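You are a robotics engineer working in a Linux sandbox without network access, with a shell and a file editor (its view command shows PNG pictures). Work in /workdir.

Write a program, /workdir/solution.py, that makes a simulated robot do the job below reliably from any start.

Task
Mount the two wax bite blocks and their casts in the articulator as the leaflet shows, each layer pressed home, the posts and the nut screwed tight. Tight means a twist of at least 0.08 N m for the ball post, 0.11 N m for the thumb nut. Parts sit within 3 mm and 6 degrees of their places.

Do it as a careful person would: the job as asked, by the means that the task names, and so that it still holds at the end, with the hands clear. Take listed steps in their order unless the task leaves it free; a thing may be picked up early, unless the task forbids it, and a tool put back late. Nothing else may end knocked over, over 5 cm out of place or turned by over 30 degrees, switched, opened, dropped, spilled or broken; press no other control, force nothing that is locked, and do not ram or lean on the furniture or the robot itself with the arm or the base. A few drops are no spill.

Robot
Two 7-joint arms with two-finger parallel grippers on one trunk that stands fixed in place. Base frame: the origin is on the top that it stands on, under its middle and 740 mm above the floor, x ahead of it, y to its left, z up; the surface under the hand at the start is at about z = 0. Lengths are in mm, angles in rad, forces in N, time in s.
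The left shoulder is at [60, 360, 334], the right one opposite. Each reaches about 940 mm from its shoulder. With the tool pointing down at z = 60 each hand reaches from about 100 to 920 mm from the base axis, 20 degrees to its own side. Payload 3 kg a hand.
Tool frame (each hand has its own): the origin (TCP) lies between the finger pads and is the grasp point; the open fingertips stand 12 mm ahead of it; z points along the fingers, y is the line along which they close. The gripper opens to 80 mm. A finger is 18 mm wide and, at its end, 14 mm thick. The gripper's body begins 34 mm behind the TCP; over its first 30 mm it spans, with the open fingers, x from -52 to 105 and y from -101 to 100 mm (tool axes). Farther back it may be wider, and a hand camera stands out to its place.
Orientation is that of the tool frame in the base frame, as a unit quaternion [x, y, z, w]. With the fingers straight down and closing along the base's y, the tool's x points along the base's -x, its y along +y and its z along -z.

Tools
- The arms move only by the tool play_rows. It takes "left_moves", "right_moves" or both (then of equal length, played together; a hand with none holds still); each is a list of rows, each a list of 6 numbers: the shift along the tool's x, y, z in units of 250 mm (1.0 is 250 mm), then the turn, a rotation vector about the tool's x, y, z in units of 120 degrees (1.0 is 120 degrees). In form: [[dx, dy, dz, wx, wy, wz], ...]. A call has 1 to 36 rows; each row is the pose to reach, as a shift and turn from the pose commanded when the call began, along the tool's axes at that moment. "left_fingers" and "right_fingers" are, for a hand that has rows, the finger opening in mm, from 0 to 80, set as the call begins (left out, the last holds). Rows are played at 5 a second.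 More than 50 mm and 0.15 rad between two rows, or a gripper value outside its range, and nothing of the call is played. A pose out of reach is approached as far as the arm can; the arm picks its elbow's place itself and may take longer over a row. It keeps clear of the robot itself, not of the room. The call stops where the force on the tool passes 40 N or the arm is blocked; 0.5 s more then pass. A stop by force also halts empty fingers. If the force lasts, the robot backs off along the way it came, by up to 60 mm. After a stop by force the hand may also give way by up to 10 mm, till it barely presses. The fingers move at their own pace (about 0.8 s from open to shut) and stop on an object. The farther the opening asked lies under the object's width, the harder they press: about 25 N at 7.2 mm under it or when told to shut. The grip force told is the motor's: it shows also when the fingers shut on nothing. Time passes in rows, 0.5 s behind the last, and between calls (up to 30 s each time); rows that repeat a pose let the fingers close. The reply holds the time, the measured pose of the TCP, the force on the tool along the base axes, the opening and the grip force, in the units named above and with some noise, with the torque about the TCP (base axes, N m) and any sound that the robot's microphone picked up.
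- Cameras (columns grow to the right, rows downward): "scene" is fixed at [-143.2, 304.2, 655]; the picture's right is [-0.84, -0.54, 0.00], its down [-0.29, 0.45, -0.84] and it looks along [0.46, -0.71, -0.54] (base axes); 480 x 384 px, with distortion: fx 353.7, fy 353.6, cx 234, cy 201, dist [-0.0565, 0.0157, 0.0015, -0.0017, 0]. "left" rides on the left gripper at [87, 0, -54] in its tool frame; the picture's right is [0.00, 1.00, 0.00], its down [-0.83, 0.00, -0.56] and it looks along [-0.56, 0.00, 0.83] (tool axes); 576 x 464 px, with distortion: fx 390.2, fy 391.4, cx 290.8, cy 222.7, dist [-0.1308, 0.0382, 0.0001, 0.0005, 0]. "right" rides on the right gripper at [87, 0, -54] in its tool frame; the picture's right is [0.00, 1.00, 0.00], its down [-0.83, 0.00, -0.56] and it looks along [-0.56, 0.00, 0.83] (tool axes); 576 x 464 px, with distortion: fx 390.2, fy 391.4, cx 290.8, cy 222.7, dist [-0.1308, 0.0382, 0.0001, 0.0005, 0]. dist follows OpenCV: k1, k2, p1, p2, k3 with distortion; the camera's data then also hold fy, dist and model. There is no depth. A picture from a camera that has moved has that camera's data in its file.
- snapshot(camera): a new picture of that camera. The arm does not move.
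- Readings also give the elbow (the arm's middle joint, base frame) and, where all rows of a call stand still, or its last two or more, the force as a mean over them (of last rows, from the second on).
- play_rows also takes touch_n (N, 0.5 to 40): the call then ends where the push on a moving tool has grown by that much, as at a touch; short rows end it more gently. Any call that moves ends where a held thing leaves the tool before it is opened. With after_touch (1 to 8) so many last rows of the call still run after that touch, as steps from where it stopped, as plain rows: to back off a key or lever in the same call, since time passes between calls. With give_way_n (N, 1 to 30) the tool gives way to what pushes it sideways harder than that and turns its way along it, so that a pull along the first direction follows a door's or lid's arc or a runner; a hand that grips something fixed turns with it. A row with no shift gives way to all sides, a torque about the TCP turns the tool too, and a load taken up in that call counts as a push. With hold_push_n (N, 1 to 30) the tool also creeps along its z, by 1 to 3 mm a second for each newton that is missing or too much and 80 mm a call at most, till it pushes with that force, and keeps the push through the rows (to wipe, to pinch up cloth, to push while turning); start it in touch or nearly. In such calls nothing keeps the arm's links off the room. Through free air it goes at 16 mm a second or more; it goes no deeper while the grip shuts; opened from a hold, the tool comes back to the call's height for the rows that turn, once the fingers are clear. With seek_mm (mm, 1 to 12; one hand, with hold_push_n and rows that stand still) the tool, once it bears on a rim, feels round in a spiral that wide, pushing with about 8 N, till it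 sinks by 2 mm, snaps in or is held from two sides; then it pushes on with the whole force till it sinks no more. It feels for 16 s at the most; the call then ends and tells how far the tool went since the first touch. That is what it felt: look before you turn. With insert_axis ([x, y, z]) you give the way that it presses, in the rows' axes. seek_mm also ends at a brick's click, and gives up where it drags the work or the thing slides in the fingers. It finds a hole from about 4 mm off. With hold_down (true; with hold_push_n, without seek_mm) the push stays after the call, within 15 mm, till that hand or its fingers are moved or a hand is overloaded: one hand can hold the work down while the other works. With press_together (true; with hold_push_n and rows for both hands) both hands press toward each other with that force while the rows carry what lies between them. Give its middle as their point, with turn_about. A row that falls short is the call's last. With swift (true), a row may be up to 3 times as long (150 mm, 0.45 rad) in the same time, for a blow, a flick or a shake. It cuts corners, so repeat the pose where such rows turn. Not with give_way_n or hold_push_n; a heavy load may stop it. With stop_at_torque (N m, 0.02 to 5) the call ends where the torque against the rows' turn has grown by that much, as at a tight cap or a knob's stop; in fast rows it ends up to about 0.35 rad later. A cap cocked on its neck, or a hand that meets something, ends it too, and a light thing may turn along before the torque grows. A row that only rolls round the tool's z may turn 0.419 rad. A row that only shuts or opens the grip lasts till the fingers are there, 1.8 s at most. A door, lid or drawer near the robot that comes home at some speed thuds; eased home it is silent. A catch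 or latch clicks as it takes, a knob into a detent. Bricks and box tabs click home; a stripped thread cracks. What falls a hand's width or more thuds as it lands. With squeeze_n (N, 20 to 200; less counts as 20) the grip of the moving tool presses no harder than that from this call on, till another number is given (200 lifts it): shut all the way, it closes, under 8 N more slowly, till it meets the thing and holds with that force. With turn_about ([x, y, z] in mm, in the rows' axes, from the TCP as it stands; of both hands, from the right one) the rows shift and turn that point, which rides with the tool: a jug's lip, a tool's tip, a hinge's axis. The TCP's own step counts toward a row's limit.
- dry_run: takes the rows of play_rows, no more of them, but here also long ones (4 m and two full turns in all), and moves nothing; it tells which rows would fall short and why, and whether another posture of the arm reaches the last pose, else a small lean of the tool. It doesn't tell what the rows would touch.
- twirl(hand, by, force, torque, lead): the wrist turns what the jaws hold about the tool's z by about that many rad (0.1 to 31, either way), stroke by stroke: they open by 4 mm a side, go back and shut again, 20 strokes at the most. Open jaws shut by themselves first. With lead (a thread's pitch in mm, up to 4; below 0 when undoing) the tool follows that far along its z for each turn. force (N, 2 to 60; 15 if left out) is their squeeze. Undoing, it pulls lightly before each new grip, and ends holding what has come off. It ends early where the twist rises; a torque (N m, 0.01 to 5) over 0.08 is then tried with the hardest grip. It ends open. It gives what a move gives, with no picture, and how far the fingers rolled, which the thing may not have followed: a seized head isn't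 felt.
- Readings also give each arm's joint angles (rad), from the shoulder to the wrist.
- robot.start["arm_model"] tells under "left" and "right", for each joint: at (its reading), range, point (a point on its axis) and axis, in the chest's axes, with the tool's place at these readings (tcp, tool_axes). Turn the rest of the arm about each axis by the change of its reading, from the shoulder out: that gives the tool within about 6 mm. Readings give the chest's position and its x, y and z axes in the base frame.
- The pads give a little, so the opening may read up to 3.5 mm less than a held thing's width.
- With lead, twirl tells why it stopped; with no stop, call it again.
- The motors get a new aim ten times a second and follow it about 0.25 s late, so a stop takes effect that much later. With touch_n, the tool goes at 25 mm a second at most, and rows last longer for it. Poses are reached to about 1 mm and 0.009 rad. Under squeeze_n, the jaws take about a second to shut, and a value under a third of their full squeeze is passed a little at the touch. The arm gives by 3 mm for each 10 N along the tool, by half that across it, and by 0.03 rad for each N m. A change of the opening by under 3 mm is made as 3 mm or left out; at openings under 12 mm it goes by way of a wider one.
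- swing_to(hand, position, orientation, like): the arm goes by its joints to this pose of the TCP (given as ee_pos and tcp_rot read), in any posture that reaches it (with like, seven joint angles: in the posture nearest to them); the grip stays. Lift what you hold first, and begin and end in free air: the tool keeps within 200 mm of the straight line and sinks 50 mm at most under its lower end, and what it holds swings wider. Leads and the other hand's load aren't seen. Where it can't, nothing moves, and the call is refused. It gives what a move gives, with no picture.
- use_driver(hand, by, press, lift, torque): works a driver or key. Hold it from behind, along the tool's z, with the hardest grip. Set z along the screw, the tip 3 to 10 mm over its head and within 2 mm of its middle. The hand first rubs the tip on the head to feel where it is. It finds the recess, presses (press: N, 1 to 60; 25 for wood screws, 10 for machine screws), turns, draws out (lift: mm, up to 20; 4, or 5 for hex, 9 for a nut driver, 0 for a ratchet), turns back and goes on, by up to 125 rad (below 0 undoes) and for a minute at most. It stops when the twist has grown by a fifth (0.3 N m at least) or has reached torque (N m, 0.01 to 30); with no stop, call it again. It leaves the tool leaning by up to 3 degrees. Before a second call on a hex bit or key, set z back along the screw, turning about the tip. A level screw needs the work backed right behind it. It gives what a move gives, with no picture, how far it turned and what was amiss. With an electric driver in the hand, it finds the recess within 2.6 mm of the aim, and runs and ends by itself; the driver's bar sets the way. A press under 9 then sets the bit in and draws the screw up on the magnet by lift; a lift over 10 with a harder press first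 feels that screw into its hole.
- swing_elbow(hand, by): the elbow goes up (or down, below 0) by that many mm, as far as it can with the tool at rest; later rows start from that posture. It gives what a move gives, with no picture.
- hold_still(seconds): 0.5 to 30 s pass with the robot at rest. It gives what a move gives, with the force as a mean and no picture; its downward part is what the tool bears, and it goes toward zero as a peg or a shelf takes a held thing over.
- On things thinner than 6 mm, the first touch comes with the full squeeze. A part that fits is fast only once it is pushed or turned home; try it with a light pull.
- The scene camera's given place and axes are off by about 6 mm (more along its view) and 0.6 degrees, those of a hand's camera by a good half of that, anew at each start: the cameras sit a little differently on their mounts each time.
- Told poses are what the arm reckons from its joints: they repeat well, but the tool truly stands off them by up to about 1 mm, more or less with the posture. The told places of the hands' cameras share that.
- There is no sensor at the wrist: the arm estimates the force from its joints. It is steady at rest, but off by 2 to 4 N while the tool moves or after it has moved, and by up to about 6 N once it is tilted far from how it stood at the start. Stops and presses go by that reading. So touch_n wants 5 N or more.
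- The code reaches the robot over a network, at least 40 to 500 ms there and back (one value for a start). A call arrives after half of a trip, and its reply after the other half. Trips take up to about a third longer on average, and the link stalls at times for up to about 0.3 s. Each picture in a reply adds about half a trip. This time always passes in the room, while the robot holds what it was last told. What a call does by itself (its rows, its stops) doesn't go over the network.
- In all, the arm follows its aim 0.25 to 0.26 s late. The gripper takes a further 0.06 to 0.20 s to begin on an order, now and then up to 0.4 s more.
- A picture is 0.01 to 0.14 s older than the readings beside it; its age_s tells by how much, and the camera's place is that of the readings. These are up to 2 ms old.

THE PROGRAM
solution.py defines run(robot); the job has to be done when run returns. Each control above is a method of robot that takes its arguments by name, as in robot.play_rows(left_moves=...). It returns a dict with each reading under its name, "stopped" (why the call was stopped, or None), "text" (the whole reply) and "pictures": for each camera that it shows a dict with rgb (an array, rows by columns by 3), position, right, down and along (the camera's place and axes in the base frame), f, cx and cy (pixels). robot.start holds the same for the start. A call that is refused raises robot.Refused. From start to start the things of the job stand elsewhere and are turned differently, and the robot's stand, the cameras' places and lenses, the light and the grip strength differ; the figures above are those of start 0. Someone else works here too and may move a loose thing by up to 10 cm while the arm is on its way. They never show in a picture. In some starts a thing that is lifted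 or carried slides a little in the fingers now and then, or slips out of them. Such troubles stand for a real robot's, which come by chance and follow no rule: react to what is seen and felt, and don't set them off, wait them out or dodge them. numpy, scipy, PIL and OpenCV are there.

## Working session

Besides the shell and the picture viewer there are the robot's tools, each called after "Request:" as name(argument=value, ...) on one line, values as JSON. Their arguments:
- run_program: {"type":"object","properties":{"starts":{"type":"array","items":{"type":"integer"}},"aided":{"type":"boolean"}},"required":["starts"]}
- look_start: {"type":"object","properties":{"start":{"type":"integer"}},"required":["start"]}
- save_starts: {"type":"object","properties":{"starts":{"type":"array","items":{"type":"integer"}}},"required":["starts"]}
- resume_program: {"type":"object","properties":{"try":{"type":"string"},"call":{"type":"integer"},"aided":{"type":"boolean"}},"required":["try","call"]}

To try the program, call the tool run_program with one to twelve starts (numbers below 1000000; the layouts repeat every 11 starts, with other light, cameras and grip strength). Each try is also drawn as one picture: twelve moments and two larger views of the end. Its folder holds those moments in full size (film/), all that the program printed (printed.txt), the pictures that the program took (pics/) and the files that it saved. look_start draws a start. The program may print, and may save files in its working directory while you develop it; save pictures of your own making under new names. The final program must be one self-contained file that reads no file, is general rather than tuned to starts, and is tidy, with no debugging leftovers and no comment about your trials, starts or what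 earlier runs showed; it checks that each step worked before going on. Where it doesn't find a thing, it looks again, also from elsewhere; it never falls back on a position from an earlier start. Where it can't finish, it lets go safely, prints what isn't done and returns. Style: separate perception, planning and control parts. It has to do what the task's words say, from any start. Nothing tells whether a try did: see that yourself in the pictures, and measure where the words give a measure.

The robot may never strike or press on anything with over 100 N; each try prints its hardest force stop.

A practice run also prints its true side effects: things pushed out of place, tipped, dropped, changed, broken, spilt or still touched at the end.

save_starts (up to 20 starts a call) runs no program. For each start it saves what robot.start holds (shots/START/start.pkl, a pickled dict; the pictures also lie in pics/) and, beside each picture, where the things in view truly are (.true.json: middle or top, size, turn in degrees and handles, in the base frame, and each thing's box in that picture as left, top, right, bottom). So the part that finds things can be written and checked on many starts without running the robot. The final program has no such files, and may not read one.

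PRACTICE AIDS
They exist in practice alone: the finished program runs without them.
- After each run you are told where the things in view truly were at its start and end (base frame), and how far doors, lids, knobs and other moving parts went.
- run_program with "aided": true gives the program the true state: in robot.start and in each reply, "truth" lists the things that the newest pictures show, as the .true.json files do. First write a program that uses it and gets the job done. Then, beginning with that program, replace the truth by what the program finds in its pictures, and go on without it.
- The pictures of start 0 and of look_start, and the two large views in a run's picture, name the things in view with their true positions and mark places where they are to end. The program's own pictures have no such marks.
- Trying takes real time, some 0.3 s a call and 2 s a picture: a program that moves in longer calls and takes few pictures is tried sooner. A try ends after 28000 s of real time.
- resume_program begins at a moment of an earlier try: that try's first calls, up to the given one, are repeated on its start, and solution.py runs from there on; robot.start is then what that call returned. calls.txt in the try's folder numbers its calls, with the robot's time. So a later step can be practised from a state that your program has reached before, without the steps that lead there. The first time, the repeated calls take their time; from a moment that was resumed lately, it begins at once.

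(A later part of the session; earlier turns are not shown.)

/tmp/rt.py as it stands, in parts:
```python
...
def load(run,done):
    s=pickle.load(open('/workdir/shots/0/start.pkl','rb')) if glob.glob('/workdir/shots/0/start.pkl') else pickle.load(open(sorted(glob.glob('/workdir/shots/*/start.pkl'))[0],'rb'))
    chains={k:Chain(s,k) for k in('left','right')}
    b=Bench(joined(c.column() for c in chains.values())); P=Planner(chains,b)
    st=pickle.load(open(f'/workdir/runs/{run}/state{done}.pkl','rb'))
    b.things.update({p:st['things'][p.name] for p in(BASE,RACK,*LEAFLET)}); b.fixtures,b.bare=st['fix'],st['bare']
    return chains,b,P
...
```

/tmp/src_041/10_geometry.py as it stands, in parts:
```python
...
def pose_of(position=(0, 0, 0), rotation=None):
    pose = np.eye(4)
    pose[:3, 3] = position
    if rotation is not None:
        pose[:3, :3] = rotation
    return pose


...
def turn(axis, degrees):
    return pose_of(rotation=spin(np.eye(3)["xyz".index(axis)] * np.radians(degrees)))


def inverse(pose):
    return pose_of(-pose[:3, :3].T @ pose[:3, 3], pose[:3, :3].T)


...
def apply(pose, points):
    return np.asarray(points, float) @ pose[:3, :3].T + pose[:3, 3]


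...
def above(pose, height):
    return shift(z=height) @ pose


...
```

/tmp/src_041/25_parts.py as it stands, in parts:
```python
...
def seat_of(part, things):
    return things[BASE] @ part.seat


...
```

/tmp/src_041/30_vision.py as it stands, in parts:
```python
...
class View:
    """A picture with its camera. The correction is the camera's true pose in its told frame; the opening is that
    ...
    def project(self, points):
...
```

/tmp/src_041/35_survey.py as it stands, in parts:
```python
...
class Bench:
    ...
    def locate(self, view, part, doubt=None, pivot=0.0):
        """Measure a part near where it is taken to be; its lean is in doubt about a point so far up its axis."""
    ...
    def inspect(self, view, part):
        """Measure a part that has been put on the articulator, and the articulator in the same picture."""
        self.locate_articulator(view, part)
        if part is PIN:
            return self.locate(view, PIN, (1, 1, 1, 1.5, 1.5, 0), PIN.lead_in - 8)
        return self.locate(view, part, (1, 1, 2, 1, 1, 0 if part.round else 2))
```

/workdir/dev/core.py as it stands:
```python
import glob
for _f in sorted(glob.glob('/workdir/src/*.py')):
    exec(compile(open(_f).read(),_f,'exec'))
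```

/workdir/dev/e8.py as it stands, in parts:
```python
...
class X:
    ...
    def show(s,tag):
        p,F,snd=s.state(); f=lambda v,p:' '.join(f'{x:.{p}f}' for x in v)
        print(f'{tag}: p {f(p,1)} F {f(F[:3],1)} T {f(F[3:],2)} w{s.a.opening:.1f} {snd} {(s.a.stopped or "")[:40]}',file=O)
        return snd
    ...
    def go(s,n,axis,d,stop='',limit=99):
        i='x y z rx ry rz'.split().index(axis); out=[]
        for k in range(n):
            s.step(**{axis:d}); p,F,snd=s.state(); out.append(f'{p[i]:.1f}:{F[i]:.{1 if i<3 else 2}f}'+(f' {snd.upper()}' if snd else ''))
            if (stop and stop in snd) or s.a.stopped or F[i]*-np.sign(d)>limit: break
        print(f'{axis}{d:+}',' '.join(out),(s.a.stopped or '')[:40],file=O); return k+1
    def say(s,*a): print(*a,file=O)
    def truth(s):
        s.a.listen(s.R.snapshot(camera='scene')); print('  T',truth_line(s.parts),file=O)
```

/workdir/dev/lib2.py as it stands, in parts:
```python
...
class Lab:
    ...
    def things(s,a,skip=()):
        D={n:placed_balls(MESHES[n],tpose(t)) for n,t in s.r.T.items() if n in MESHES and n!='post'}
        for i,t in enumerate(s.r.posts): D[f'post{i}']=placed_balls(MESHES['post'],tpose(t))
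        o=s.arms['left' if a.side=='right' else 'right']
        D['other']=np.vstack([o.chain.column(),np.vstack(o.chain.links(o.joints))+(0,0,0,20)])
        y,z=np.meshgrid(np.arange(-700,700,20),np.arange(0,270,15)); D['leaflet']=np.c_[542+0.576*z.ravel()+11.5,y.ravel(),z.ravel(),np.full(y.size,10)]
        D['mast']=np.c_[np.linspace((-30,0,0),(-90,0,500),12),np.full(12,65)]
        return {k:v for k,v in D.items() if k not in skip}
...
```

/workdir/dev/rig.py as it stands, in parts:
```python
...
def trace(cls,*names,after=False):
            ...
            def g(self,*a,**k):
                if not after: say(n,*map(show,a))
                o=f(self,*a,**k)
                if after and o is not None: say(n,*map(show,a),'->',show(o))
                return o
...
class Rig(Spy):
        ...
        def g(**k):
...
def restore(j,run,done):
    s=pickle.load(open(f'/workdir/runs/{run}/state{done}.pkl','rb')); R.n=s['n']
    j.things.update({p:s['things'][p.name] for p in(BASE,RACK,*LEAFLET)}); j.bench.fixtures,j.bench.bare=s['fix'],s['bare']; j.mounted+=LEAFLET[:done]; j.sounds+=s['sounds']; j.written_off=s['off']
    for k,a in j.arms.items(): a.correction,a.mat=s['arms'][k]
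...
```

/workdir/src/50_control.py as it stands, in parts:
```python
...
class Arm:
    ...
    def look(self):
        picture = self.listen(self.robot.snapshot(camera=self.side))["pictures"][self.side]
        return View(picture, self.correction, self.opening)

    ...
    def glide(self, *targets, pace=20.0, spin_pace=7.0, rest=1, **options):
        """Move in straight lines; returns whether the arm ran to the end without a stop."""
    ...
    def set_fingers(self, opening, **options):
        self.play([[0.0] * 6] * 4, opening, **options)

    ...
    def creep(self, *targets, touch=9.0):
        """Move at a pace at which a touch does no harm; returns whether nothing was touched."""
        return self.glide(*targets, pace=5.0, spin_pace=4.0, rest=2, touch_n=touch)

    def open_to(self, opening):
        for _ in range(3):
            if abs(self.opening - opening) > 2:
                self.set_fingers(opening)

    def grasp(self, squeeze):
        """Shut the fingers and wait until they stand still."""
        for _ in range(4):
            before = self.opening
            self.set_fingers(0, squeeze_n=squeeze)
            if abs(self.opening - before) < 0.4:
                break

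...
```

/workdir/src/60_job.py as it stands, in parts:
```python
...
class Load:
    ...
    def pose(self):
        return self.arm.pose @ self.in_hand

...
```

View /tmp/a.png

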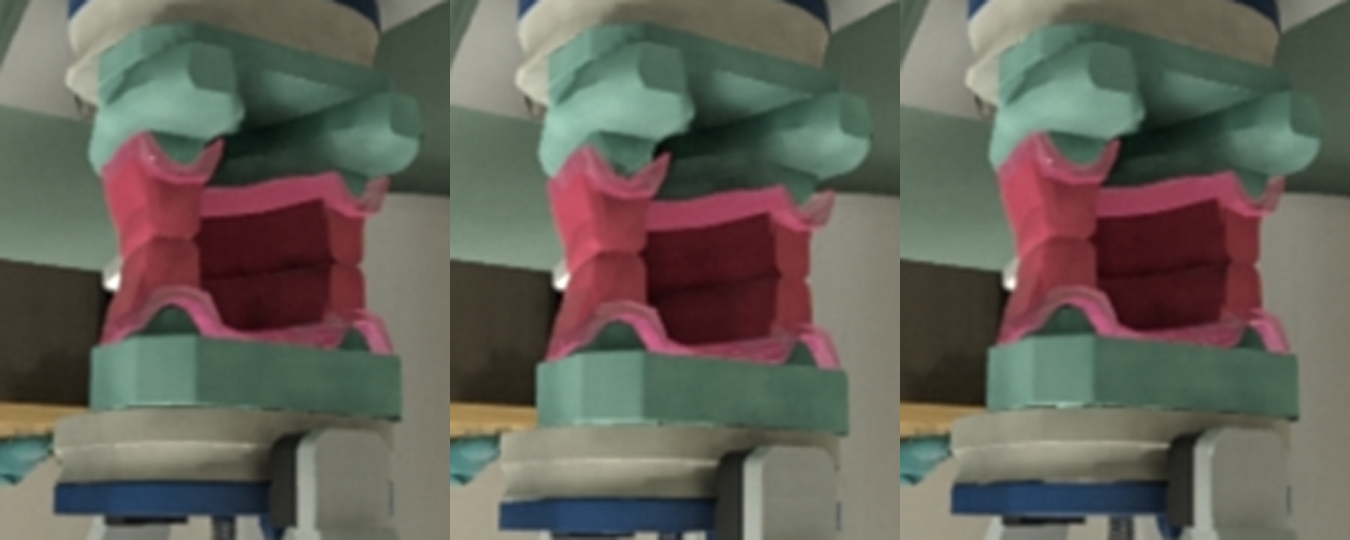

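```bash
cd /workdir; cat > /tmp/w2.py <<'E'
import sys,pickle; sys.path.insert(0,'/workdir/dev')
from core import *
np.set_printoptions(precision=2,suppress=True,linewidth=200)
P,T,cor=pickle.load(open(f'/workdir/runs/{sys.argv[1]}/P.pkl','rb'))
v=View(P[0][4],cor,80); c=v.project(T['articulator base'][:3,3]+(0,0,75)).astype(int)
def crop(k): return cv2.GaussianBlur(P[k][4]['rgb'][c[1]-90:c[1]+90,c[0]-75:c[0]+75].astype(np.float32),(0,0),0.8)
B={'cast':(100,400,20,110),'HL':(95,225,135,225),'HR':(325,395,172,250),'PL':(95,225,255,345),'PR':(325,395,280,345),'K':(85,405,360,420)}
def lk(a,b,box):
    x0,x1,y0,y1=[int(q/3) for q in box]; d=np.zeros(2); gy,gx=np.gradient(a,axis=(0,1))
    J=np.c_[gx[y0:y1,x0:x1].ravel(),gy[y0:y1,x0:x1].ravel(),a[y0:y1,x0:x1].ravel()]
    for _ in range(40):
        w=cv2.warpAffine(b,np.float32([[1,0,d[0]],[0,1,d[1]]]),b.shape[1::-1],flags=cv2.INTER_CUBIC|cv2.WARP_INVERSE_MAP)
        d-=np.linalg.lstsq(J,(w-a)[y0:y1,x0:x1].ravel(),rcond=None)[0][:2]
    return d/1.6
a=crop(0); print(list(B))
for k,p in enumerate(P):
    b=crop(k); print(f'{k:2d} {p[1][2]:5.1f} {p[2][2]:5.1f} {p[3]:5s}',' | '.join('%5.2f %5.2f'%tuple(lk(a,b,x)) for x in B.values()))
E
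python /tmp/w2.py 054_start56
```

```text
['cast', 'HL', 'HR', 'PL', 'PR', 'K']
 0   0.0   0.0        0.00  0.00 |  0.00  0.00 |  0.00  0.00 |  0.00  0.00 |  0.00  0.00 |  0.00  0.00
 1   0.0   0.0       -0.02  0.00 | -0.02 -0.00 | -0.01 -0.01 | -0.01 -0.00 |  0.01  0.02 | -0.03 -0.00
 2  -0.0   1.8       -0.03  0.01 | -0.04  0.01 | -0.06  0.02 | -0.07 -0.03 | -0.05  0.08 | -0.14  0.01
 3  -0.1   4.3       -0.04  0.01 | -0.05  0.02 | -0.06  0.03 | -0.06 -0.00 | -0.09  0.13 | -0.19  0.03
 4  -0.1   6.3       -0.13  0.03 | -0.15  0.05 | -0.14  0.10 | -0.17 -0.02 | -0.19  0.19 | -0.30  0.05
 5  -1.6   6.9 pop   -0.04 -0.00 | -0.82  1.25 | -0.85  1.21 | -0.65  1.07 | -0.90  1.58 | -1.13  1.50
 6  -2.3   8.0       -0.04  0.01 | -0.74  1.81 | -0.76  1.79 | -0.59  1.63 | -0.78  2.18 | -1.09  2.20
 7  -3.1   7.9       -0.06  0.03 | -0.69  2.51 | -0.72  2.41 | -0.43  2.57 | -0.69  3.01 | -1.08  3.08
 8  -2.3   7.6       -0.03  0.01 | -0.65  1.91 | -0.68  1.85 | -0.46  1.75 | -0.68  2.37 | -1.01  2.34
 9  -1.7   6.0       -0.03  0.02 | -0.59  1.25 | -0.60  1.19 | -0.43  1.09 | -0.61  1.67 | -0.74  1.55
10  -0.1   6.3       -0.04  0.02 | -0.83  0.24 | -0.92  0.27 | -0.68  0.05 | -0.96  0.14 | -1.05  0.23
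11   0.2   4.7       -0.04  0.01 | -0.75  0.04 | -0.81  0.04 | -0.63 -0.10 | -0.87 -0.05 | -0.87  0.06
12   0.2   1.9       -0.03 -0.01 | -0.74  0.02 | -0.79  0.01 | -0.62 -0.10 | -0.84 -0.10 | -0.85  0.06
13   0.2  -0.4       -0.01 -0.01 | -0.73  0.03 | -0.78  0.01 | -0.62 -0.12 | -0.78 -0.12 | -0.80  0.10
14   0.2  -2.6       -0.01 -0.00 | -0.72  0.03 | -0.76 -0.01 | -0.58 -0.09 | -0.75 -0.16 | -0.77  0.08
15   0.2  -4.9        0.01  0.01 | -0.70  0.01 | -0.72 -0.02 | -0.54 -0.07 | -0.71 -0.17 | -0.69  0.07
16   0.2  -7.2        0.03 -0.01 | -0.67  0.00 | -0.69 -0.01 | -0.52 -0.07 | -0.67 -0.20 | -0.59  0.05
17   0.2  -8.9        0.09 -0.09 | -0.48 -0.04 | -0.54 -0.10 | -0.34 -0.12 | -0.54 -0.24 | -0.43 -0.03
18   0.3 -10.5        0.08 -0.12 | -0.45 -0.07 | -0.49 -0.11 | -0.32 -0.14 | -0.48 -0.28 | -0.42 -0.11
19   0.3 -15.0        0.08 -0.11 | -0.41 -0.05 | -0.46 -0.11 | -0.25 -0.17 | -0.43 -0.31 | -0.30 -0.10
20   0.3 -17.1        0.09 -0.13 | -0.28 -0.05 | -0.38 -0.13 | -0.19 -0.14 | -0.33 -0.29 | -0.19 -0.13
21   0.3 -19.2        0.11 -0.12 | -0.18 -0.06 | -0.26 -0.17 | -0.08 -0.12 | -0.18 -0.27 | -0.01 -0.15
22   0.3 -17.1        0.09 -0.13 | -0.12 -0.06 | -0.20 -0.13 | -0.04 -0.08 | -0.10 -0.25 |  0.07 -0.01
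23   0.3 -14.9        0.09 -0.12 | -0.06 -0.06 | -0.14 -0.14 | -0.02 -0.06 | -0.04 -0.17 |  0.12  0.02
24   0.4 -12.7        0.09 -0.10 |  0.01 -0.04 | -0.12 -0.14 |  0.02 -0.06 | -0.02 -0.14 |  0.18  0.07
25   0.4 -10.5        0.09 -0.11 |  0.03 -0.03 | -0.07 -0.15 |  0.07 -0.04 |  0.00 -0.14 |  0.23  0.07
26   0.4  -6.0        0.07 -0.09 |  0.01 -0.04 | -0.04 -0.12 |  0.05 -0.03 |  0.01 -0.12 |  0.22  0.06
27   0.4  -3.7        0.05 -0.08 |  0.04 -0.04 | -0.02 -0.12 |  0.08  0.00 |  0.00 -0.10 |  0.21  0.08
28   0.3  -1.4        0.07 -0.06 |  0.04 -0.03 | -0.05 -0.07 |  0.05 -0.02 |  0.00 -0.08 |  0.20  0.06
```

```bash
cd /workdir/runs; for s in 52 53 54 55 56 57 58; do python - $s <<'E'
import sys,re
c=0;out=[];on=False
for l in open(f'043_start{sys.argv[1]}/trace.txt'):
    if 'tighten thumb nut' in l and not on: on=True; out.append('NUT:')
    if '=====' in l and not on: part=l.split('=====')[1].split()[0][:4]+l.split()[-1][:2]
    if 'heard' in l and '!' in l:
        s=re.findall('snap|pop',l.split('heard:')[1].split('|')[0])
        if not s: continue
        n=l.split()[0][1:]; t=''
        for q in s: c+=1 if q=='pop' else -1; t+=q[0].upper()
        out.append(f"{n if on else part}{t}{'('+str(c+7)+')' if on else ''}")
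print(sys.argv[1],' '.join(out))
E
done; grep -h "heard" 043_start5[2-8]/trace.txt | sed 's/.*heard: //; s/ |.*//' | sort | uniq -c
```

```text
52 whitplS horscaS horsblS palablP palablS keyecaS blueplS incitaS NUT: 640S(0) 648P(1) 680P(2) 681S(1) 705P(2) 706S(1) 735P(2) 736S(1) 760P(2) 761S(1) 955PP(3) 956SS(1) 965PP(3) 972SS(1)
53 whitplS horscaS horsblSP palablS keyecaS blueplS incitaS NUT: 526P(2) 527S(1) 661S(0) 667PP(2) 668S(1) 690P(2) 691S(1)
54 whitplS horscaS horsblS palablSP keyecaS blueplS incitaS NUT: 561P(2) 562S(1) 569PPPS(3) 570SS(1)
55 whitplS horscaS horsblS palablS keyecaS blueplS incitaS NUT: 565PPP(3) 566SSS(0) 601P(1) 664P(2) 665S(1) 666P(2) 667S(1) 687P(2) 688S(1) 690P(2) 771S(1) 796PPPS(3) 797SS(1) 798P(2) 804S(1) 808S(0) 809P(1)
56 whitplS horscaS horsblS palablSP palablS keyecaS blueplS incitaS NUT: 442PP(2) 443S(1) 490P(2) 491S(1) 508S(0) 509P(1) 529S(0) 531P(1) 533PS(1) 549P(2) 550PSS(1) 606PP(3) 607SS(1) 609S(0) 618P(1) 649P(2) 650S(1) 689P(2) 690S(1) 699P(2) 700S(1) 704PP(3) 705SS(1) 739PP(3) 740SS(1) 744PP(3) 745SS(1) 760S(0) 765P(1) 781PS(1) 804P(2) 805S(1)
57 whitplS horscaS horsblS palablS keyecaS blueplS incitaS NUT: 492P(1) 510S(0) 511P(1) 525S(0) 529P(1) 543S(0) 545P(1) 561S(0) 562P(1) 579S(0) 581P(1) 597S(0) 598P(1) 616S(0) 620P(1) 631S(0) 635P(1) 637S(0) 648P(1)
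58 whitplS horscaS horsblS palablS keyecaS blueplP blueplP blueplSS blueplS incitaS NUT: 518P(1) 532S(0) 533P(1) 536S(0) 541P(1) 543PS(1) 549P(2) 550S(1) 563P(2) 564S(1) 578P(2) 579S(1) 590P(2) 591S(1) 599PS(1) 628S(0) 629P(1) 646S(0) 647P(1) 663S(0) 665P(1) 685S(0) 687P(1)
     49 pop
      8 pop, pop
      1 pop, pop, pop
      2 pop, pop, pop, snap
      4 pop, snap
      1 pop, snap, snap
     92 snap
      3 snap, pop
      9 snap, snap
      1 snap, snap, snap
      1 thud, thud
```

```bash
cd /workdir; python - <<'E'
import pickle,numpy as np
np.set_printoptions(precision=2,suppress=True,linewidth=200)
P,T,cor=pickle.load(open('runs/054_start56/P.pkl','rb'))
for k in (0,4,5,7,10,11,14,17,19,21,23,25,28): print(k,P[k][1],P[k][2])
E
sed -n '/tighten thumb nut/,$p' runs/043_start57/trace.txt | grep -v "fit \|grasp w" | sed 's/; the commanded pose.*//; s/  */ /g' | cut -c1-150 | sed -n '4,36p'; sed -n '/===== horseshoe bite/,/===== palate/p' runs/043_start53/trace.txt | cut -c1-200
```

```text
0 [0. 0. 0. 0. 0. 0.] [0. 0. 0. 0. 0. 0.]
4 [ 0.39 -0.12 -0.1  -0.17 -0.16  0.08] [-3.31  1.53  6.32 -0.07 -0.15 -0.02]
5 [ 0.88 -0.34 -1.6   0.   -0.    0.08] [-0.88 -0.27  6.9   0.1  -0.15 -0.2 ]
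7 [ 0.47 -0.32 -3.1   0.08  0.08  0.08] [-0.48 -0.39  7.9   0.13 -0.17 -0.16]
10 [ 0.88 -0.44 -0.1   0.08  0.08  0.08] [ 0.29 -0.82  6.3   0.16 -0.22 -0.16]
11 [ 0.68 -0.43  0.2   0.08  0.08  0.08] [ 0.19 -0.62  4.7   0.19 -0.1  -0.21]
14 [ 0.59 -0.33  0.2   0.09  0.24  0.  ] [ 2.22 -1.69 -2.61  0.21  0.   -0.21]
17 [ 0.39 -0.22  0.2   0.08  0.08 -0.  ] [ 4.66 -2.59 -8.92  0.17  0.04 -0.2 ]
19 [ 0.29 -0.21  0.3   0.    0.    0.  ] [  5.43  -2.51 -15.03   0.18   0.08  -0.2 ]
21 [-0.01 -0.2   0.3   0.    0.    0.  ] [  7.68  -3.4  -19.24   0.21   0.05  -0.21]
23 [-0.1  -0.1   0.3   0.   -0.    0.16] [  5.63  -2.62 -14.93   0.18   0.03  -0.17]
25 [-0.21 -0.29  0.4   0.    0.    0.  ] [  3.98  -1.86 -10.52   0.17  -0.03  -0.18]
28 [-0.21 -0.29  0.3  -0.   -0.16 -0.  ] [ 0.48 -0.42 -1.4   0.1  -0.13 -0.19]
[492 1150s] ! heard: pop | fingers rolled: 1.047 | strokes: 1 | stopped: it has come off its thread and is still held
[506 1171s] press over floor 2.6:2(1) 2.6:7(2) 2.6:8(1) 2.5:13(2) 2.5:15(3) 2.5:17(1) 2.4:19(1) 1.1:19(1) 0.8:21(1) 0.8:24(1)
[510 1178s] ! heard: snap
[511 1179s] ! heard: pop
[512 1181s] rock_home left [ 263.5 -167.3 159.2 0. 180. ] 80 -> 40
[525 1208s] ! heard: snap
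[525 1208s] press over floor 2.1:3(1) 2.1:5(1) 2.1:8(1) 2.1:10(1) 2.4:15(1)
[527 1212s] rock_home left [ 263.5 -167.3 159.1 0. 180. ] 80 -> 0
[529 1217s] ! heard: pop
[543 1244s] ! heard: snap
[543 1244s] press over floor 2.6:2(1) 2.6:5(1) 2.6:9(3) 2.5:11(3) 2.5:15(2) 2.5:16(1) 2.6:20(1)
[545 1248s] ! heard: pop
[545 1248s] rock_home left [ 263.5 -167.3 158.9 0. 180. ] 80 -> 0
[561 1280s] ! heard: snap
[561 1280s] press over floor 2.9:2(1) 2.9:7(2) 2.9:9(3) 2.8:13(1) 2.8:15(2) 2.8:19(2) 2.9:20(2)
[562 1282s] ! heard: pop
[563 1284s] rock_home left [ 263.5 -167.3 158.6 0. 180. ] 80 -> 0
[579 1316s] ! heard: snap
[579 1316s] press over floor 2.2:2(1) 2.2:7(3) 2.2:9(3) 2.1:13(3) 2.0:15(3) 2.0:16(2) 2.2:20(1)
[581 1320s] ! heard: pop
[581 1320s] rock_home left [ 263.5 -167.3 158.4 0. 180. ] 80 -> 0
[597 1352s] ! heard: snap
[597 1352s] press over floor 3.0:5(2) 2.9:7(3) 2.9:9(2) 2.8:12(3) 2.4:15(3) 2.3:18(2) 2.5:20(0)
[598 1354s] ! heard: pop
[599 1356s] rock_home left [ 263.5 -167.3 158.2 0. 180. ] 80 -> 0
[616 1390s] ! heard: snap
[616 1390s] press over floor 2.2:2(1) 2.2:7(3) 2.2:9(3) 2.1:13(2) 2.1:15(2) 2.0:19(2) 1.9:20(1) 2.0:23(1)
[618 1394s] rock_home left [ 263.5 -167.3 158. 0. 180. ] 80 -> 0
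[620 1400s] ! heard: pop
[631 1422s] ! heard: snap
[631 1422s] press over floor 2.9:3(1) 2.9:7(2) 2.9:9(2) 3.2:14(2)
[633 1425s] rock_home left [ 263.5 -167.3 157.7 0. 180. ] 80 -> 0
[635 1431s] ! heard: pop
[93 154s] ===== horseshoe bite block
[93 154s] towards_mounting horseshoe bite block . -> <horseshoe bite block 0.0 l w10 y75 t0 r0 > l w10 y75 t0 r0 @[ 286.6 -158.9   54.   -96.3    0. ]>
[93 154s] take horseshoe bite block l w10 y75 t0 r0
[98 163s]      fit locate s=0.60 n=688 d=[ 1.   2.   0.1 -0.  -0.1  0.2]
[101 171s]    grasp w=9.6 f=40.9
[105 178s] put_on l w10 y75 t0 r0
[107 180s]      fit measure_held s=0.61 n=710 d=[ 0.9 -1.1 -0.2 -0.1 -0.8 -1.1]
[107 180s]      fit locate_articulator s=0.66 n=879 d=[ 0.1 -0.1 -0.6  0.  -0.   0.1]
[115 190s]    ! heard: snap, pop
[115 190s]    press over floor 8.2:0(0) 6.4:0(1) 5.6:0(1) 5.0:2(1) 4.9:5(1)
[116 191s] lower [ 298.  -180.8   75.4   -6.   179.2] -> 1.88
[119 196s]      fit locate_articulator s=0.66 n=875 d=[-0.1 -0.2  0.1 -0.  -0.  -0.1]
[119 196s]      fit locate s=0.64 n=710 d=[-0.1  0.1  0.1 -1.3 -0.9 -0.1]
[119 196s] inspect horseshoe bite block [-0.3  0.4  1.3 -0.3  1.4]
[119 196s] push_home horseshoe bite block 29
[119 196s] push horseshoe bite block . -> l w0 y270 t0 r0
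[123 203s]      fit locate_articulator s=0.72 n=551 d=[-0.6  0.  -0.1  0.1 -0.  -0. ]
[123 203s]      fit locate s=0.77 n=526 d=[-0.4 -0.7 -2.   2.1 -0.2 -0.1]
[123 203s] inspect horseshoe bite block [-0.1 -0.4 -0.6 -0.3  1.6]
[137 222s]    press over floor 14.4:0(0) 12.9:0(1) 12.2:2(0) 12.2:6(1) 12.1:9(1) 12.0:12(2) 11.9:15(2) 11.8:17(2) 10.9:16(0) 10.9:20(1) 10.9:23(2) 10.9:26(1) 10.9:30(0)
[139 225s]      fit locate_articulator s=0.72 n=574 d=[-0.1 -0.3 -0.   0.1 -0.  -0.1]
[139 225s]      fit locate s=0.70 n=547 d=[-0.3 -0.7 -0.9 -0.2  0.5 -0. ]
[139 225s] inspect horseshoe bite block [-0.2 -0.8 -1.6 -0.3  1.1]
[139 225s] push_home horseshoe bite block 36
[139 225s] push horseshoe bite block . -> l w0 y270 t0 r0
[142 226s]      fit locate_articulator s=0.73 n=582 d=[ 0.3  0.3 -0.2  0.1 -0.   0.1]
[142 226s]      fit locate s=0.77 n=530 d=[ 0.2  0.4 -0.2  0.4 -0.2  0. ]
[142 226s] inspect horseshoe bite block [-0.4 -0.7 -1.7 -0.4  1.5]
[159 248s]    ! stopped in row 3 (left hand): the force on the tool passed its limit at 41 N (the readings are from after the stop); the commanded pose is now the measured one
[159 248s]    press over floor 15.0:-1(0) 13.5:-1(1) 12.1:-0(1) 12.0:4(1) 12.0:7(2) 12.2:10(2) 12.2:12(2) 12.2:17(4) 12.2:18(2) 12.2:22(0) 12.2:23(2) 12.2:28(0) 12.2:30(1) 12.2:33(1) 12.2:34(3) 12.7:0
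[161 251s]      fit locate_articulator s=0.73 n=575 d=[-0.2  0.1 -0.3  0.1 -0.  -0.1]
[161 251s]      fit locate s=0.74 n=533 d=[-0.2 -0.2 -0.4  0.3 -0.3 -0.2]
[161 251s] inspect horseshoe bite block [-0.4 -1.  -1.9 -0.6  1.9]
[161 251s] TRUE whip -1,-0,0 y0 | horc -0,-1,0 y0 | horb 0,-1,0 y0 loose 1
[161 251s] ===== palate bite block
```

```bash
cd /workdir; cat > solution.py <<'E'
import sys; sys.path.insert(0,'/workdir/dev')
from e8 import *
def run(robot):
    x=X(robot,'left',LEAFLET[2:6]+LEAFLET[9:11]); a=x.a; R=x.R; j=x.j; restore(j,'043_start57',10); x.n=len(j.sounds)
    f=lambda v,p=1:' '.join(f'{q:.{p}f}' for q in v)
    def snd():
        s=' '.join(j.sounds[x.n:]); x.n=len(j.sounds); return s.upper()
    j.things[NUT]=above(seat_of(NUT,j.things),6.3)
    n=j.bench.inspect(a.look(),NUT); x.say('far',f(n[:3,3],2))
    tool=pose_of((*n[:2,3],159.2),a.pose[:3,:3]); a.open_to(34); a.creep(tool)
    A,b=[],[]
    for yaw in (0,40,80,0):
        a.glide(tool@turn('z',yaw),spin_pace=8.4,rest=2)
        v=a.look(); n=j.bench.locate(v,NUT,(1,1,1,.1,.1,0)); e=apply(inverse(a.pose),n[:3,3]+(0,0,10))
        x.say('yaw',yaw,'tool',f(a.pose[:3,3],2),'nut',f(n[:3,3],2),'in tool',f(e,2))
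        A.append(a.pose[:2,1]); b.append(a.pose[:2,1]@n[:2,3])
    c=np.linalg.lstsq(np.array(A),np.array(b),rcond=None)[0]; x.say('centre',f(c,2)); tool[:2,3]=c
    def W(): return np.r_[a.force,a.torque]
    def intool(w): return np.r_[w[:3]@a.pose[:3,:3],w[3:]@a.pose[:3,:3]]
    h=0
    for i,deg in enumerate([20,30,45,60]+[80]*21):
        t=R.now; start=above(tool,-h); a.glide(start,spin_pace=8.4,rest=2)
        p0=apply(inverse(start),a.pose[:3,3]); w0=W(); a.grasp(20); g=intool(W()-w0); s1=snd()
        a.glide(above(a.pose@turn('z',deg),-deg/360),spin_pace=8.4,rest=2); s2=snd(); p1=apply(inverse(start),a.pose[:3,3])
        w0=W(); w=a.opening; a.set_fingers(34); r=intool(w0-W()); h+=deg/360
        x.say(f'{deg} at {f(p0)} grasp {f(g[:3])} T {f(g[3:],2)} {s1}| end {f(p1)} {s2} load {f(r[:3])} T {f(r[3:],2)} {snd()} w{w}')
    x.truth()
E
```

```text
(no output)
```

Request:
resume_program(try="043_start57", call=486, aided=true)

```text
start 57: the program ran to its end; ended at 1444 s after 138 calls; force stops 0; side effects: none; picture: runs/055_start57/film.png
truly, at the start (base frame, mm): articulator base middle [259.0, -172.0, 12.0], turned -89.0 degrees; articulator top arm middle [475.0, -162.0, 9.0], turned 0.0 degrees; incisal pin middle [359.0, -383.0, 69.0], turned -85.0 degrees; white-topped mounting plate middle [151.0, -41.0, 13.0], turned -83.0 degrees; horseshoe master cast middle [329.0, -13.0, 14.0], turned -83.0 degrees; horseshoe bite block middle [450.0, -10.0, 10.0], turned -72.0 degrees; palate bite block middle [179.0, -301.0, 10.0], turned -105.0 degrees; keyed master cast middle [315.0, -300.0, 13.0], turned -74.0 degrees; blue-topped mounting plate middle [469.0, -296.0, 19.0], turned -90.0 degrees; ball post middle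 [252.0, -393.0, 64.0], turned 95.0 degrees; ball post middle [307.0, -387.0, 64.0], turned 95.0 degrees; incisal table middle [250.0, 11.0, 7.0], turned 70.0 degrees; thumb nut middle [364.0, 63.0, 8.0], turned 88.0 degrees; orange towel middle [251.0, -583.0, 18.0], its own corners [[272.0, -569.0, 3.0], [321.0, -685.0, 12.0], [185.0, -613.0, 6.0], [235.0, -440.0, 3.0]], 34% lying open; bite leaflet middle [648.0, -182.0, 133.0], turned -89.0 degrees; post holder middle [307.0, -387.0, 17.0], turned -85.0 degrees
truly, at the end (base frame, mm): articulator base middle [258.0, -170.0, 12.0], turned -89.0 degrees; articulator top arm middle [260.0, -169.0, 128.0], turned -89.0 degrees; incisal pin middle [358.0, -383.0, 69.0], turned -85.0 degrees; white-topped mounting plate middle [263.0, -170.0, 26.0], turned -89.0 degrees; horseshoe master cast middle [262.0, -170.0, 47.0], turned -88.0 degrees; horseshoe bite block middle [257.0, -168.0, 63.0], turned -92.0 degrees; palate bite block middle [256.0, -167.0, 84.0], turned -94.0 degrees; keyed master cast middle [262.0, -168.0, 100.0], turned -94.0 degrees; blue-topped mounting plate middle [263.0, -168.0, 127.0], turned -94.0 degrees; ball post middle [329.0, -218.0, 71.0], turned -2.0 degrees; ball post middle [326.0, -118.0, 71.0], turned -14.0 degrees; incisal table middle [195.0, -171.0, 21.0], turned 1.0 degrees; thumb nut middle [263.0, -168.0, 145.0], turned 152.0 degrees; post holder middle [307.0, -387.0, 17.0], turned -85.0 degrees; blue stone cast middle [244.0, 130.0, 11.0], turned -95.0 degrees; waxed lower denture middle [340.0, 130.0, 11.0], turned -84.0 degrees
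```

```bash
cd /workdir; cut -c1-200 runs/055_start57/x.txt
```

```text
far 262.73 -168.04 142.43
yaw 0 tool 262.90 -168.80 159.40 nut 262.30 -168.07 142.72 in tool 0.37 0.92 6.67
yaw 40 tool 262.50 -167.40 159.20 nut 262.28 -167.79 142.76 in tool 0.15 -0.48 6.43
yaw 80 tool 263.50 -168.10 159.20 nut 263.00 -167.74 142.68 in tool 0.59 -0.33 6.51
yaw 0 tool 261.90 -168.40 158.90 nut 262.19 -168.07 142.87 in tool -0.34 0.21 6.03
centre 262.95 -167.85
20 at -0.1 -0.2 -0.4 grasp 0.1 -0.2 -0.2 T -0.03 0.02 0.02 | end -0.4 -0.3 -0.4  load 0.2 -2.4 -0.2 T 0.03 0.14 0.02  w23.7
30 at -0.5 0.4 0.1 grasp -0.4 -0.8 0.4 T -0.04 0.06 -0.01 | end 0.5 0.0 0.2  load -0.4 -0.5 -0.1 T 0.02 -0.01 0.01  w25.3
45 at -0.8 0.3 -0.2 grasp 0.4 -0.3 0.2 T -0.01 -0.11 -0.02 | end -0.3 -0.6 -0.1  load -0.5 -2.8 -0.4 T -0.01 0.01 -0.04  w23.7
60 at -0.1 -0.5 0.1 grasp 0.3 0.4 0.2 T 0.10 -0.12 -0.01 | end 0.0 -0.2 0.4  load -0.2 -1.6 1.1 T 0.22 0.02 0.06  w23.7
80 at -0.3 -0.3 -0.1 grasp 0.2 0.1 -0.1 T -0.01 -0.01 0.00 | end -0.2 -0.2 -0.1 POP load -1.1 -1.3 -0.1 T 0.18 -0.01 0.03  w25.0
80 at -0.0 0.2 0.0 grasp 0.1 -0.1 -0.1 T -0.01 -0.01 0.00 | end 0.2 -0.2 0.2  load -0.4 -0.3 -0.1 T 0.02 0.02 -0.01  w23.7
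80 at -0.4 0.6 0.1 grasp 0.2 -0.2 -0.2 T -0.02 0.00 -0.01 | end -0.3 0.1 0.2  load 0.1 -1.1 -0.2 T -0.08 0.07 0.02  w25.0
80 at 0.5 0.5 -0.0 grasp -0.1 -0.1 -0.2 T -0.01 0.01 0.00 | end 0.6 0.4 0.1  load -0.4 -0.9 0.4 T 0.12 0.02 0.08  w25.3
80 at 0.2 -0.5 0.2 grasp -0.1 0.4 -0.1 T 0.04 0.01 0.01 | end 0.6 -0.6 0.5  load 0.3 0.1 -0.1 T 0.02 0.02 0.02  w25.0
80 at -0.5 -0.2 -0.1 grasp 0.6 0.7 0.4 T 0.27 -0.08 0.01 | end -0.6 -0.3 0.2  load -0.1 0.0 0.2 T 0.18 -0.05 0.06  w23.7
80 at 0.1 0.5 0.1 grasp 1.9 0.4 -0.7 T -0.02 -0.30 -0.05 | end 0.3 0.6 0.3  load 0.1 -0.3 -0.1 T 0.03 -0.01 0.01  w23.7
80 at -0.4 0.3 -0.1 grasp 0.1 -0.4 0.1 T -0.04 0.01 0.00 | end 0.3 -0.0 0.0  load -0.5 -1.5 -0.0 T 0.06 0.01 -0.01  w24.6
80 at 0.4 0.2 0.1 grasp 0.1 0.0 -0.0 T -0.01 -0.01 0.00 | end 0.2 0.4 0.1  load -1.6 -1.4 -0.1 T 0.12 -0.01 -0.01  w25.3
80 at -0.9 -0.2 -0.0 grasp -0.1 0.2 -0.1 T 0.02 -0.00 -0.00 | end -0.6 -0.5 -0.1  load -2.2 -2.6 0.5 T 0.07 0.09 -0.09  w25.3
80 at 0.6 0.1 0.1 grasp 0.0 0.0 0.0 T 0.00 0.00 0.00 | end 0.8 0.3 0.2  load 0.1 -0.5 -0.6 T 0.18 -0.01 0.03  w23.7
80 at -0.7 -0.4 -0.2 grasp 0.0 0.2 0.1 T 0.01 0.00 -0.01 | end -0.2 -0.5 -0.1  load -0.2 -0.6 -0.3 T 0.04 0.01 -0.01  w24.6
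80 at -0.5 0.1 0.1 grasp 0.1 0.0 -0.1 T 0.00 -0.01 -0.00 | end -0.3 -0.3 0.2  load -0.5 -0.7 -0.2 T 0.04 0.03 -0.00  w25.3
80 at -0.4 0.3 0.6 grasp 0.1 -0.3 -0.2 T 0.02 0.02 0.02 | end 0.0 -0.2 0.6  load -0.5 -0.2 0.0 T 0.03 -0.10 0.01  w25.3
80 at 0.5 -0.6 -0.6 grasp 0.0 -0.1 -0.0 T -0.03 -0.01 -0.01 | end 0.8 -0.2 -0.4  load -0.1 -0.5 -0.0 T 0.09 -0.04 0.05  w23.7
80 at -0.2 0.1 -0.1 grasp 0.2 -0.0 -0.2 T -0.02 -0.03 -0.02 | end -0.5 0.2 -0.1  load -0.9 -2.0 -0.0 T 0.08 0.00 -0.01  w24.6
80 at 0.5 0.0 0.5 grasp 0.1 0.0 -0.0 T 0.00 -0.01 0.00 | end 0.5 0.5 0.8  load -2.0 -2.3 0.1 T 0.10 0.11 -0.11  w25.3
80 at -0.4 -0.2 0.1 grasp -0.1 0.4 -0.2 T 0.01 0.03 -0.00 | end -0.1 -0.3 0.2  load -0.3 -1.0 -0.2 T 0.06 -0.01 0.02  w25.0
80 at -0.1 0.2 -0.3 grasp 0.4 -0.1 0.3 T 0.05 -0.08 -0.03 | end 0.1 -0.0 -0.2  load -0.3 -0.8 -0.4 T 0.07 0.03 0.01  w23.7
80 at -0.5 -0.1 -0.0 grasp 0.2 0.2 -0.0 T 0.03 0.00 -0.01 | end -0.1 0.1 0.3  load 0.8 -1.1 -0.0 T 0.08 0.07 0.01  w23.7
80 at -0.4 0.0 0.0 grasp 0.1 -0.2 -0.0 T -0.01 -0.00 -0.01 | end 0.3 -0.3 0.2  load -0.2 0.1 -0.2 T 0.03 0.01 0.01  w24.6
  T horb -2,-0,-1 y-3 | palb -3,-1,-0 y-5 | keyc -2,0,-0 y-5 | blup -2,0,-1 y-5 | topa -1,-0,-1 y0 | thun -2,0,0
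```

```bash
cd /workdir; cat > solution.py <<'E'
import sys; sys.path.insert(0,'/workdir/dev')
from e8 import *
def run(robot):
    x=X(robot,'left' if robot.start['left_grasp_force']>5 else 'right'); a=x.a; P=x.P
    loose=lambda: x.j.sounds.count('pop')-x.j.sounds.count('snap')
    def home(): a.glide(P,rest=2); a.glide(P,rest=2); x.show(' home')
    def reseat():
        home()
        if loose()<=0: return
        x.go(12,'z',.8,'snap',18); home()
        for h in (1.5,3,5):
            if loose()>0:
                a.glide(above(P,h),rest=2); x.show(f' up{h}'); x.go(int(h*2)+6,'z',.5,'snap',6); home()
    for ax,d in (('x',.4),('y',.4),('x',-.4),('y',-.4),('rz',.8),('rx',.8),('ry',.8),('ry',-.8)):
        x.go(14,ax,d,'pop',25); reseat()
    x.go(20,'z',1,'pop',32); reseat()
    x.go(10,'z',-.5,'pop',32); reseat()
E
```

```text
(no output)
```

Request:
resume_program(try="043_start56", call=110, aided=false)

```text
start 56: the program ran to its end; ended at 976 s after 603 calls; force stops 0; side effects: ar low rim is still touched; picture: runs/056_start56/film.png
truly, at the start (base frame, mm): articulator base middle [254.0, -170.0, 12.0], turned -93.0 degrees; articulator top arm middle [475.0, -162.0, 9.0], turned 0.0 degrees; incisal pin middle [399.0, -375.0, 69.0], turned -78.0 degrees; white-topped mounting plate middle [216.0, -39.0, 13.0], turned -92.0 degrees; horseshoe master cast middle [317.0, -34.0, 14.0], turned -95.0 degrees; horseshoe bite block middle [418.0, -25.0, 10.0], turned -84.0 degrees; palate bite block middle [205.0, -299.0, 10.0], turned -110.0 degrees; keyed master cast middle [321.0, -295.0, 13.0], turned -88.0 degrees; blue-topped mounting plate middle [410.0, -295.0, 19.0], turned -89.0 degrees; ball post middle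 [295.0, -397.0, 64.0], turned 102.0 degrees; ball post middle [349.0, -386.0, 64.0], turned 102.0 degrees; incisal table middle [150.0, 20.0, 7.0], turned 93.0 degrees; thumb nut middle [430.0, 44.0, 8.0], turned 108.0 degrees; bite leaflet middle [642.0, -160.0, 133.0], turned -90.0 degrees; orange towel middle [251.0, -583.0, 18.0], its own corners [[272.0, -569.0, 3.0], [321.0, -685.0, 12.0], [185.0, -613.0, 6.0], [235.0, -440.0, 3.0]], 34% lying open; post holder middle [349.0, -386.0, 17.0], turned -78.0 degrees
truly, at the end (base frame, mm): articulator base middle [251.0, -169.0, 12.0], turned -94.0 degrees; articulator top arm middle [475.0, -162.0, 9.0], turned 0.0 degrees; incisal pin middle [399.0, -375.0, 69.0], turned -78.0 degrees; white-topped mounting plate middle [256.0, -170.0, 31.0], turned -93.0 degrees; horseshoe master cast middle [256.0, -170.0, 52.0], turned -93.0 degrees; horseshoe bite block middle [251.0, -170.0, 69.0], turned -93.0 degrees; palate bite block middle [205.0, -299.0, 10.0], turned -110.0 degrees; keyed master cast middle [321.0, -295.0, 13.0], turned -88.0 degrees; blue-topped mounting plate middle [410.0, -295.0, 19.0], turned -89.0 degrees; ball post middle [295.0, -397.0, 64.0], turned 102.0 degrees; ball post middle [349.0, -386.0, 64.0], turned 102.0 degrees; thumb nut middle [430.0, 44.0, 8.0], turned 108.0 degrees; post holder middle [349.0, -386.0, 17.0], turned -78.0 degrees; blue stone cast middle [244.0, 130.0, 11.0], turned -95.0 degrees; waxed lower denture middle [340.0, 130.0, 11.0], turned -84.0 degrees; knock-out disc middle [435.0, 130.0, 4.0], turned -90.0 degrees
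```

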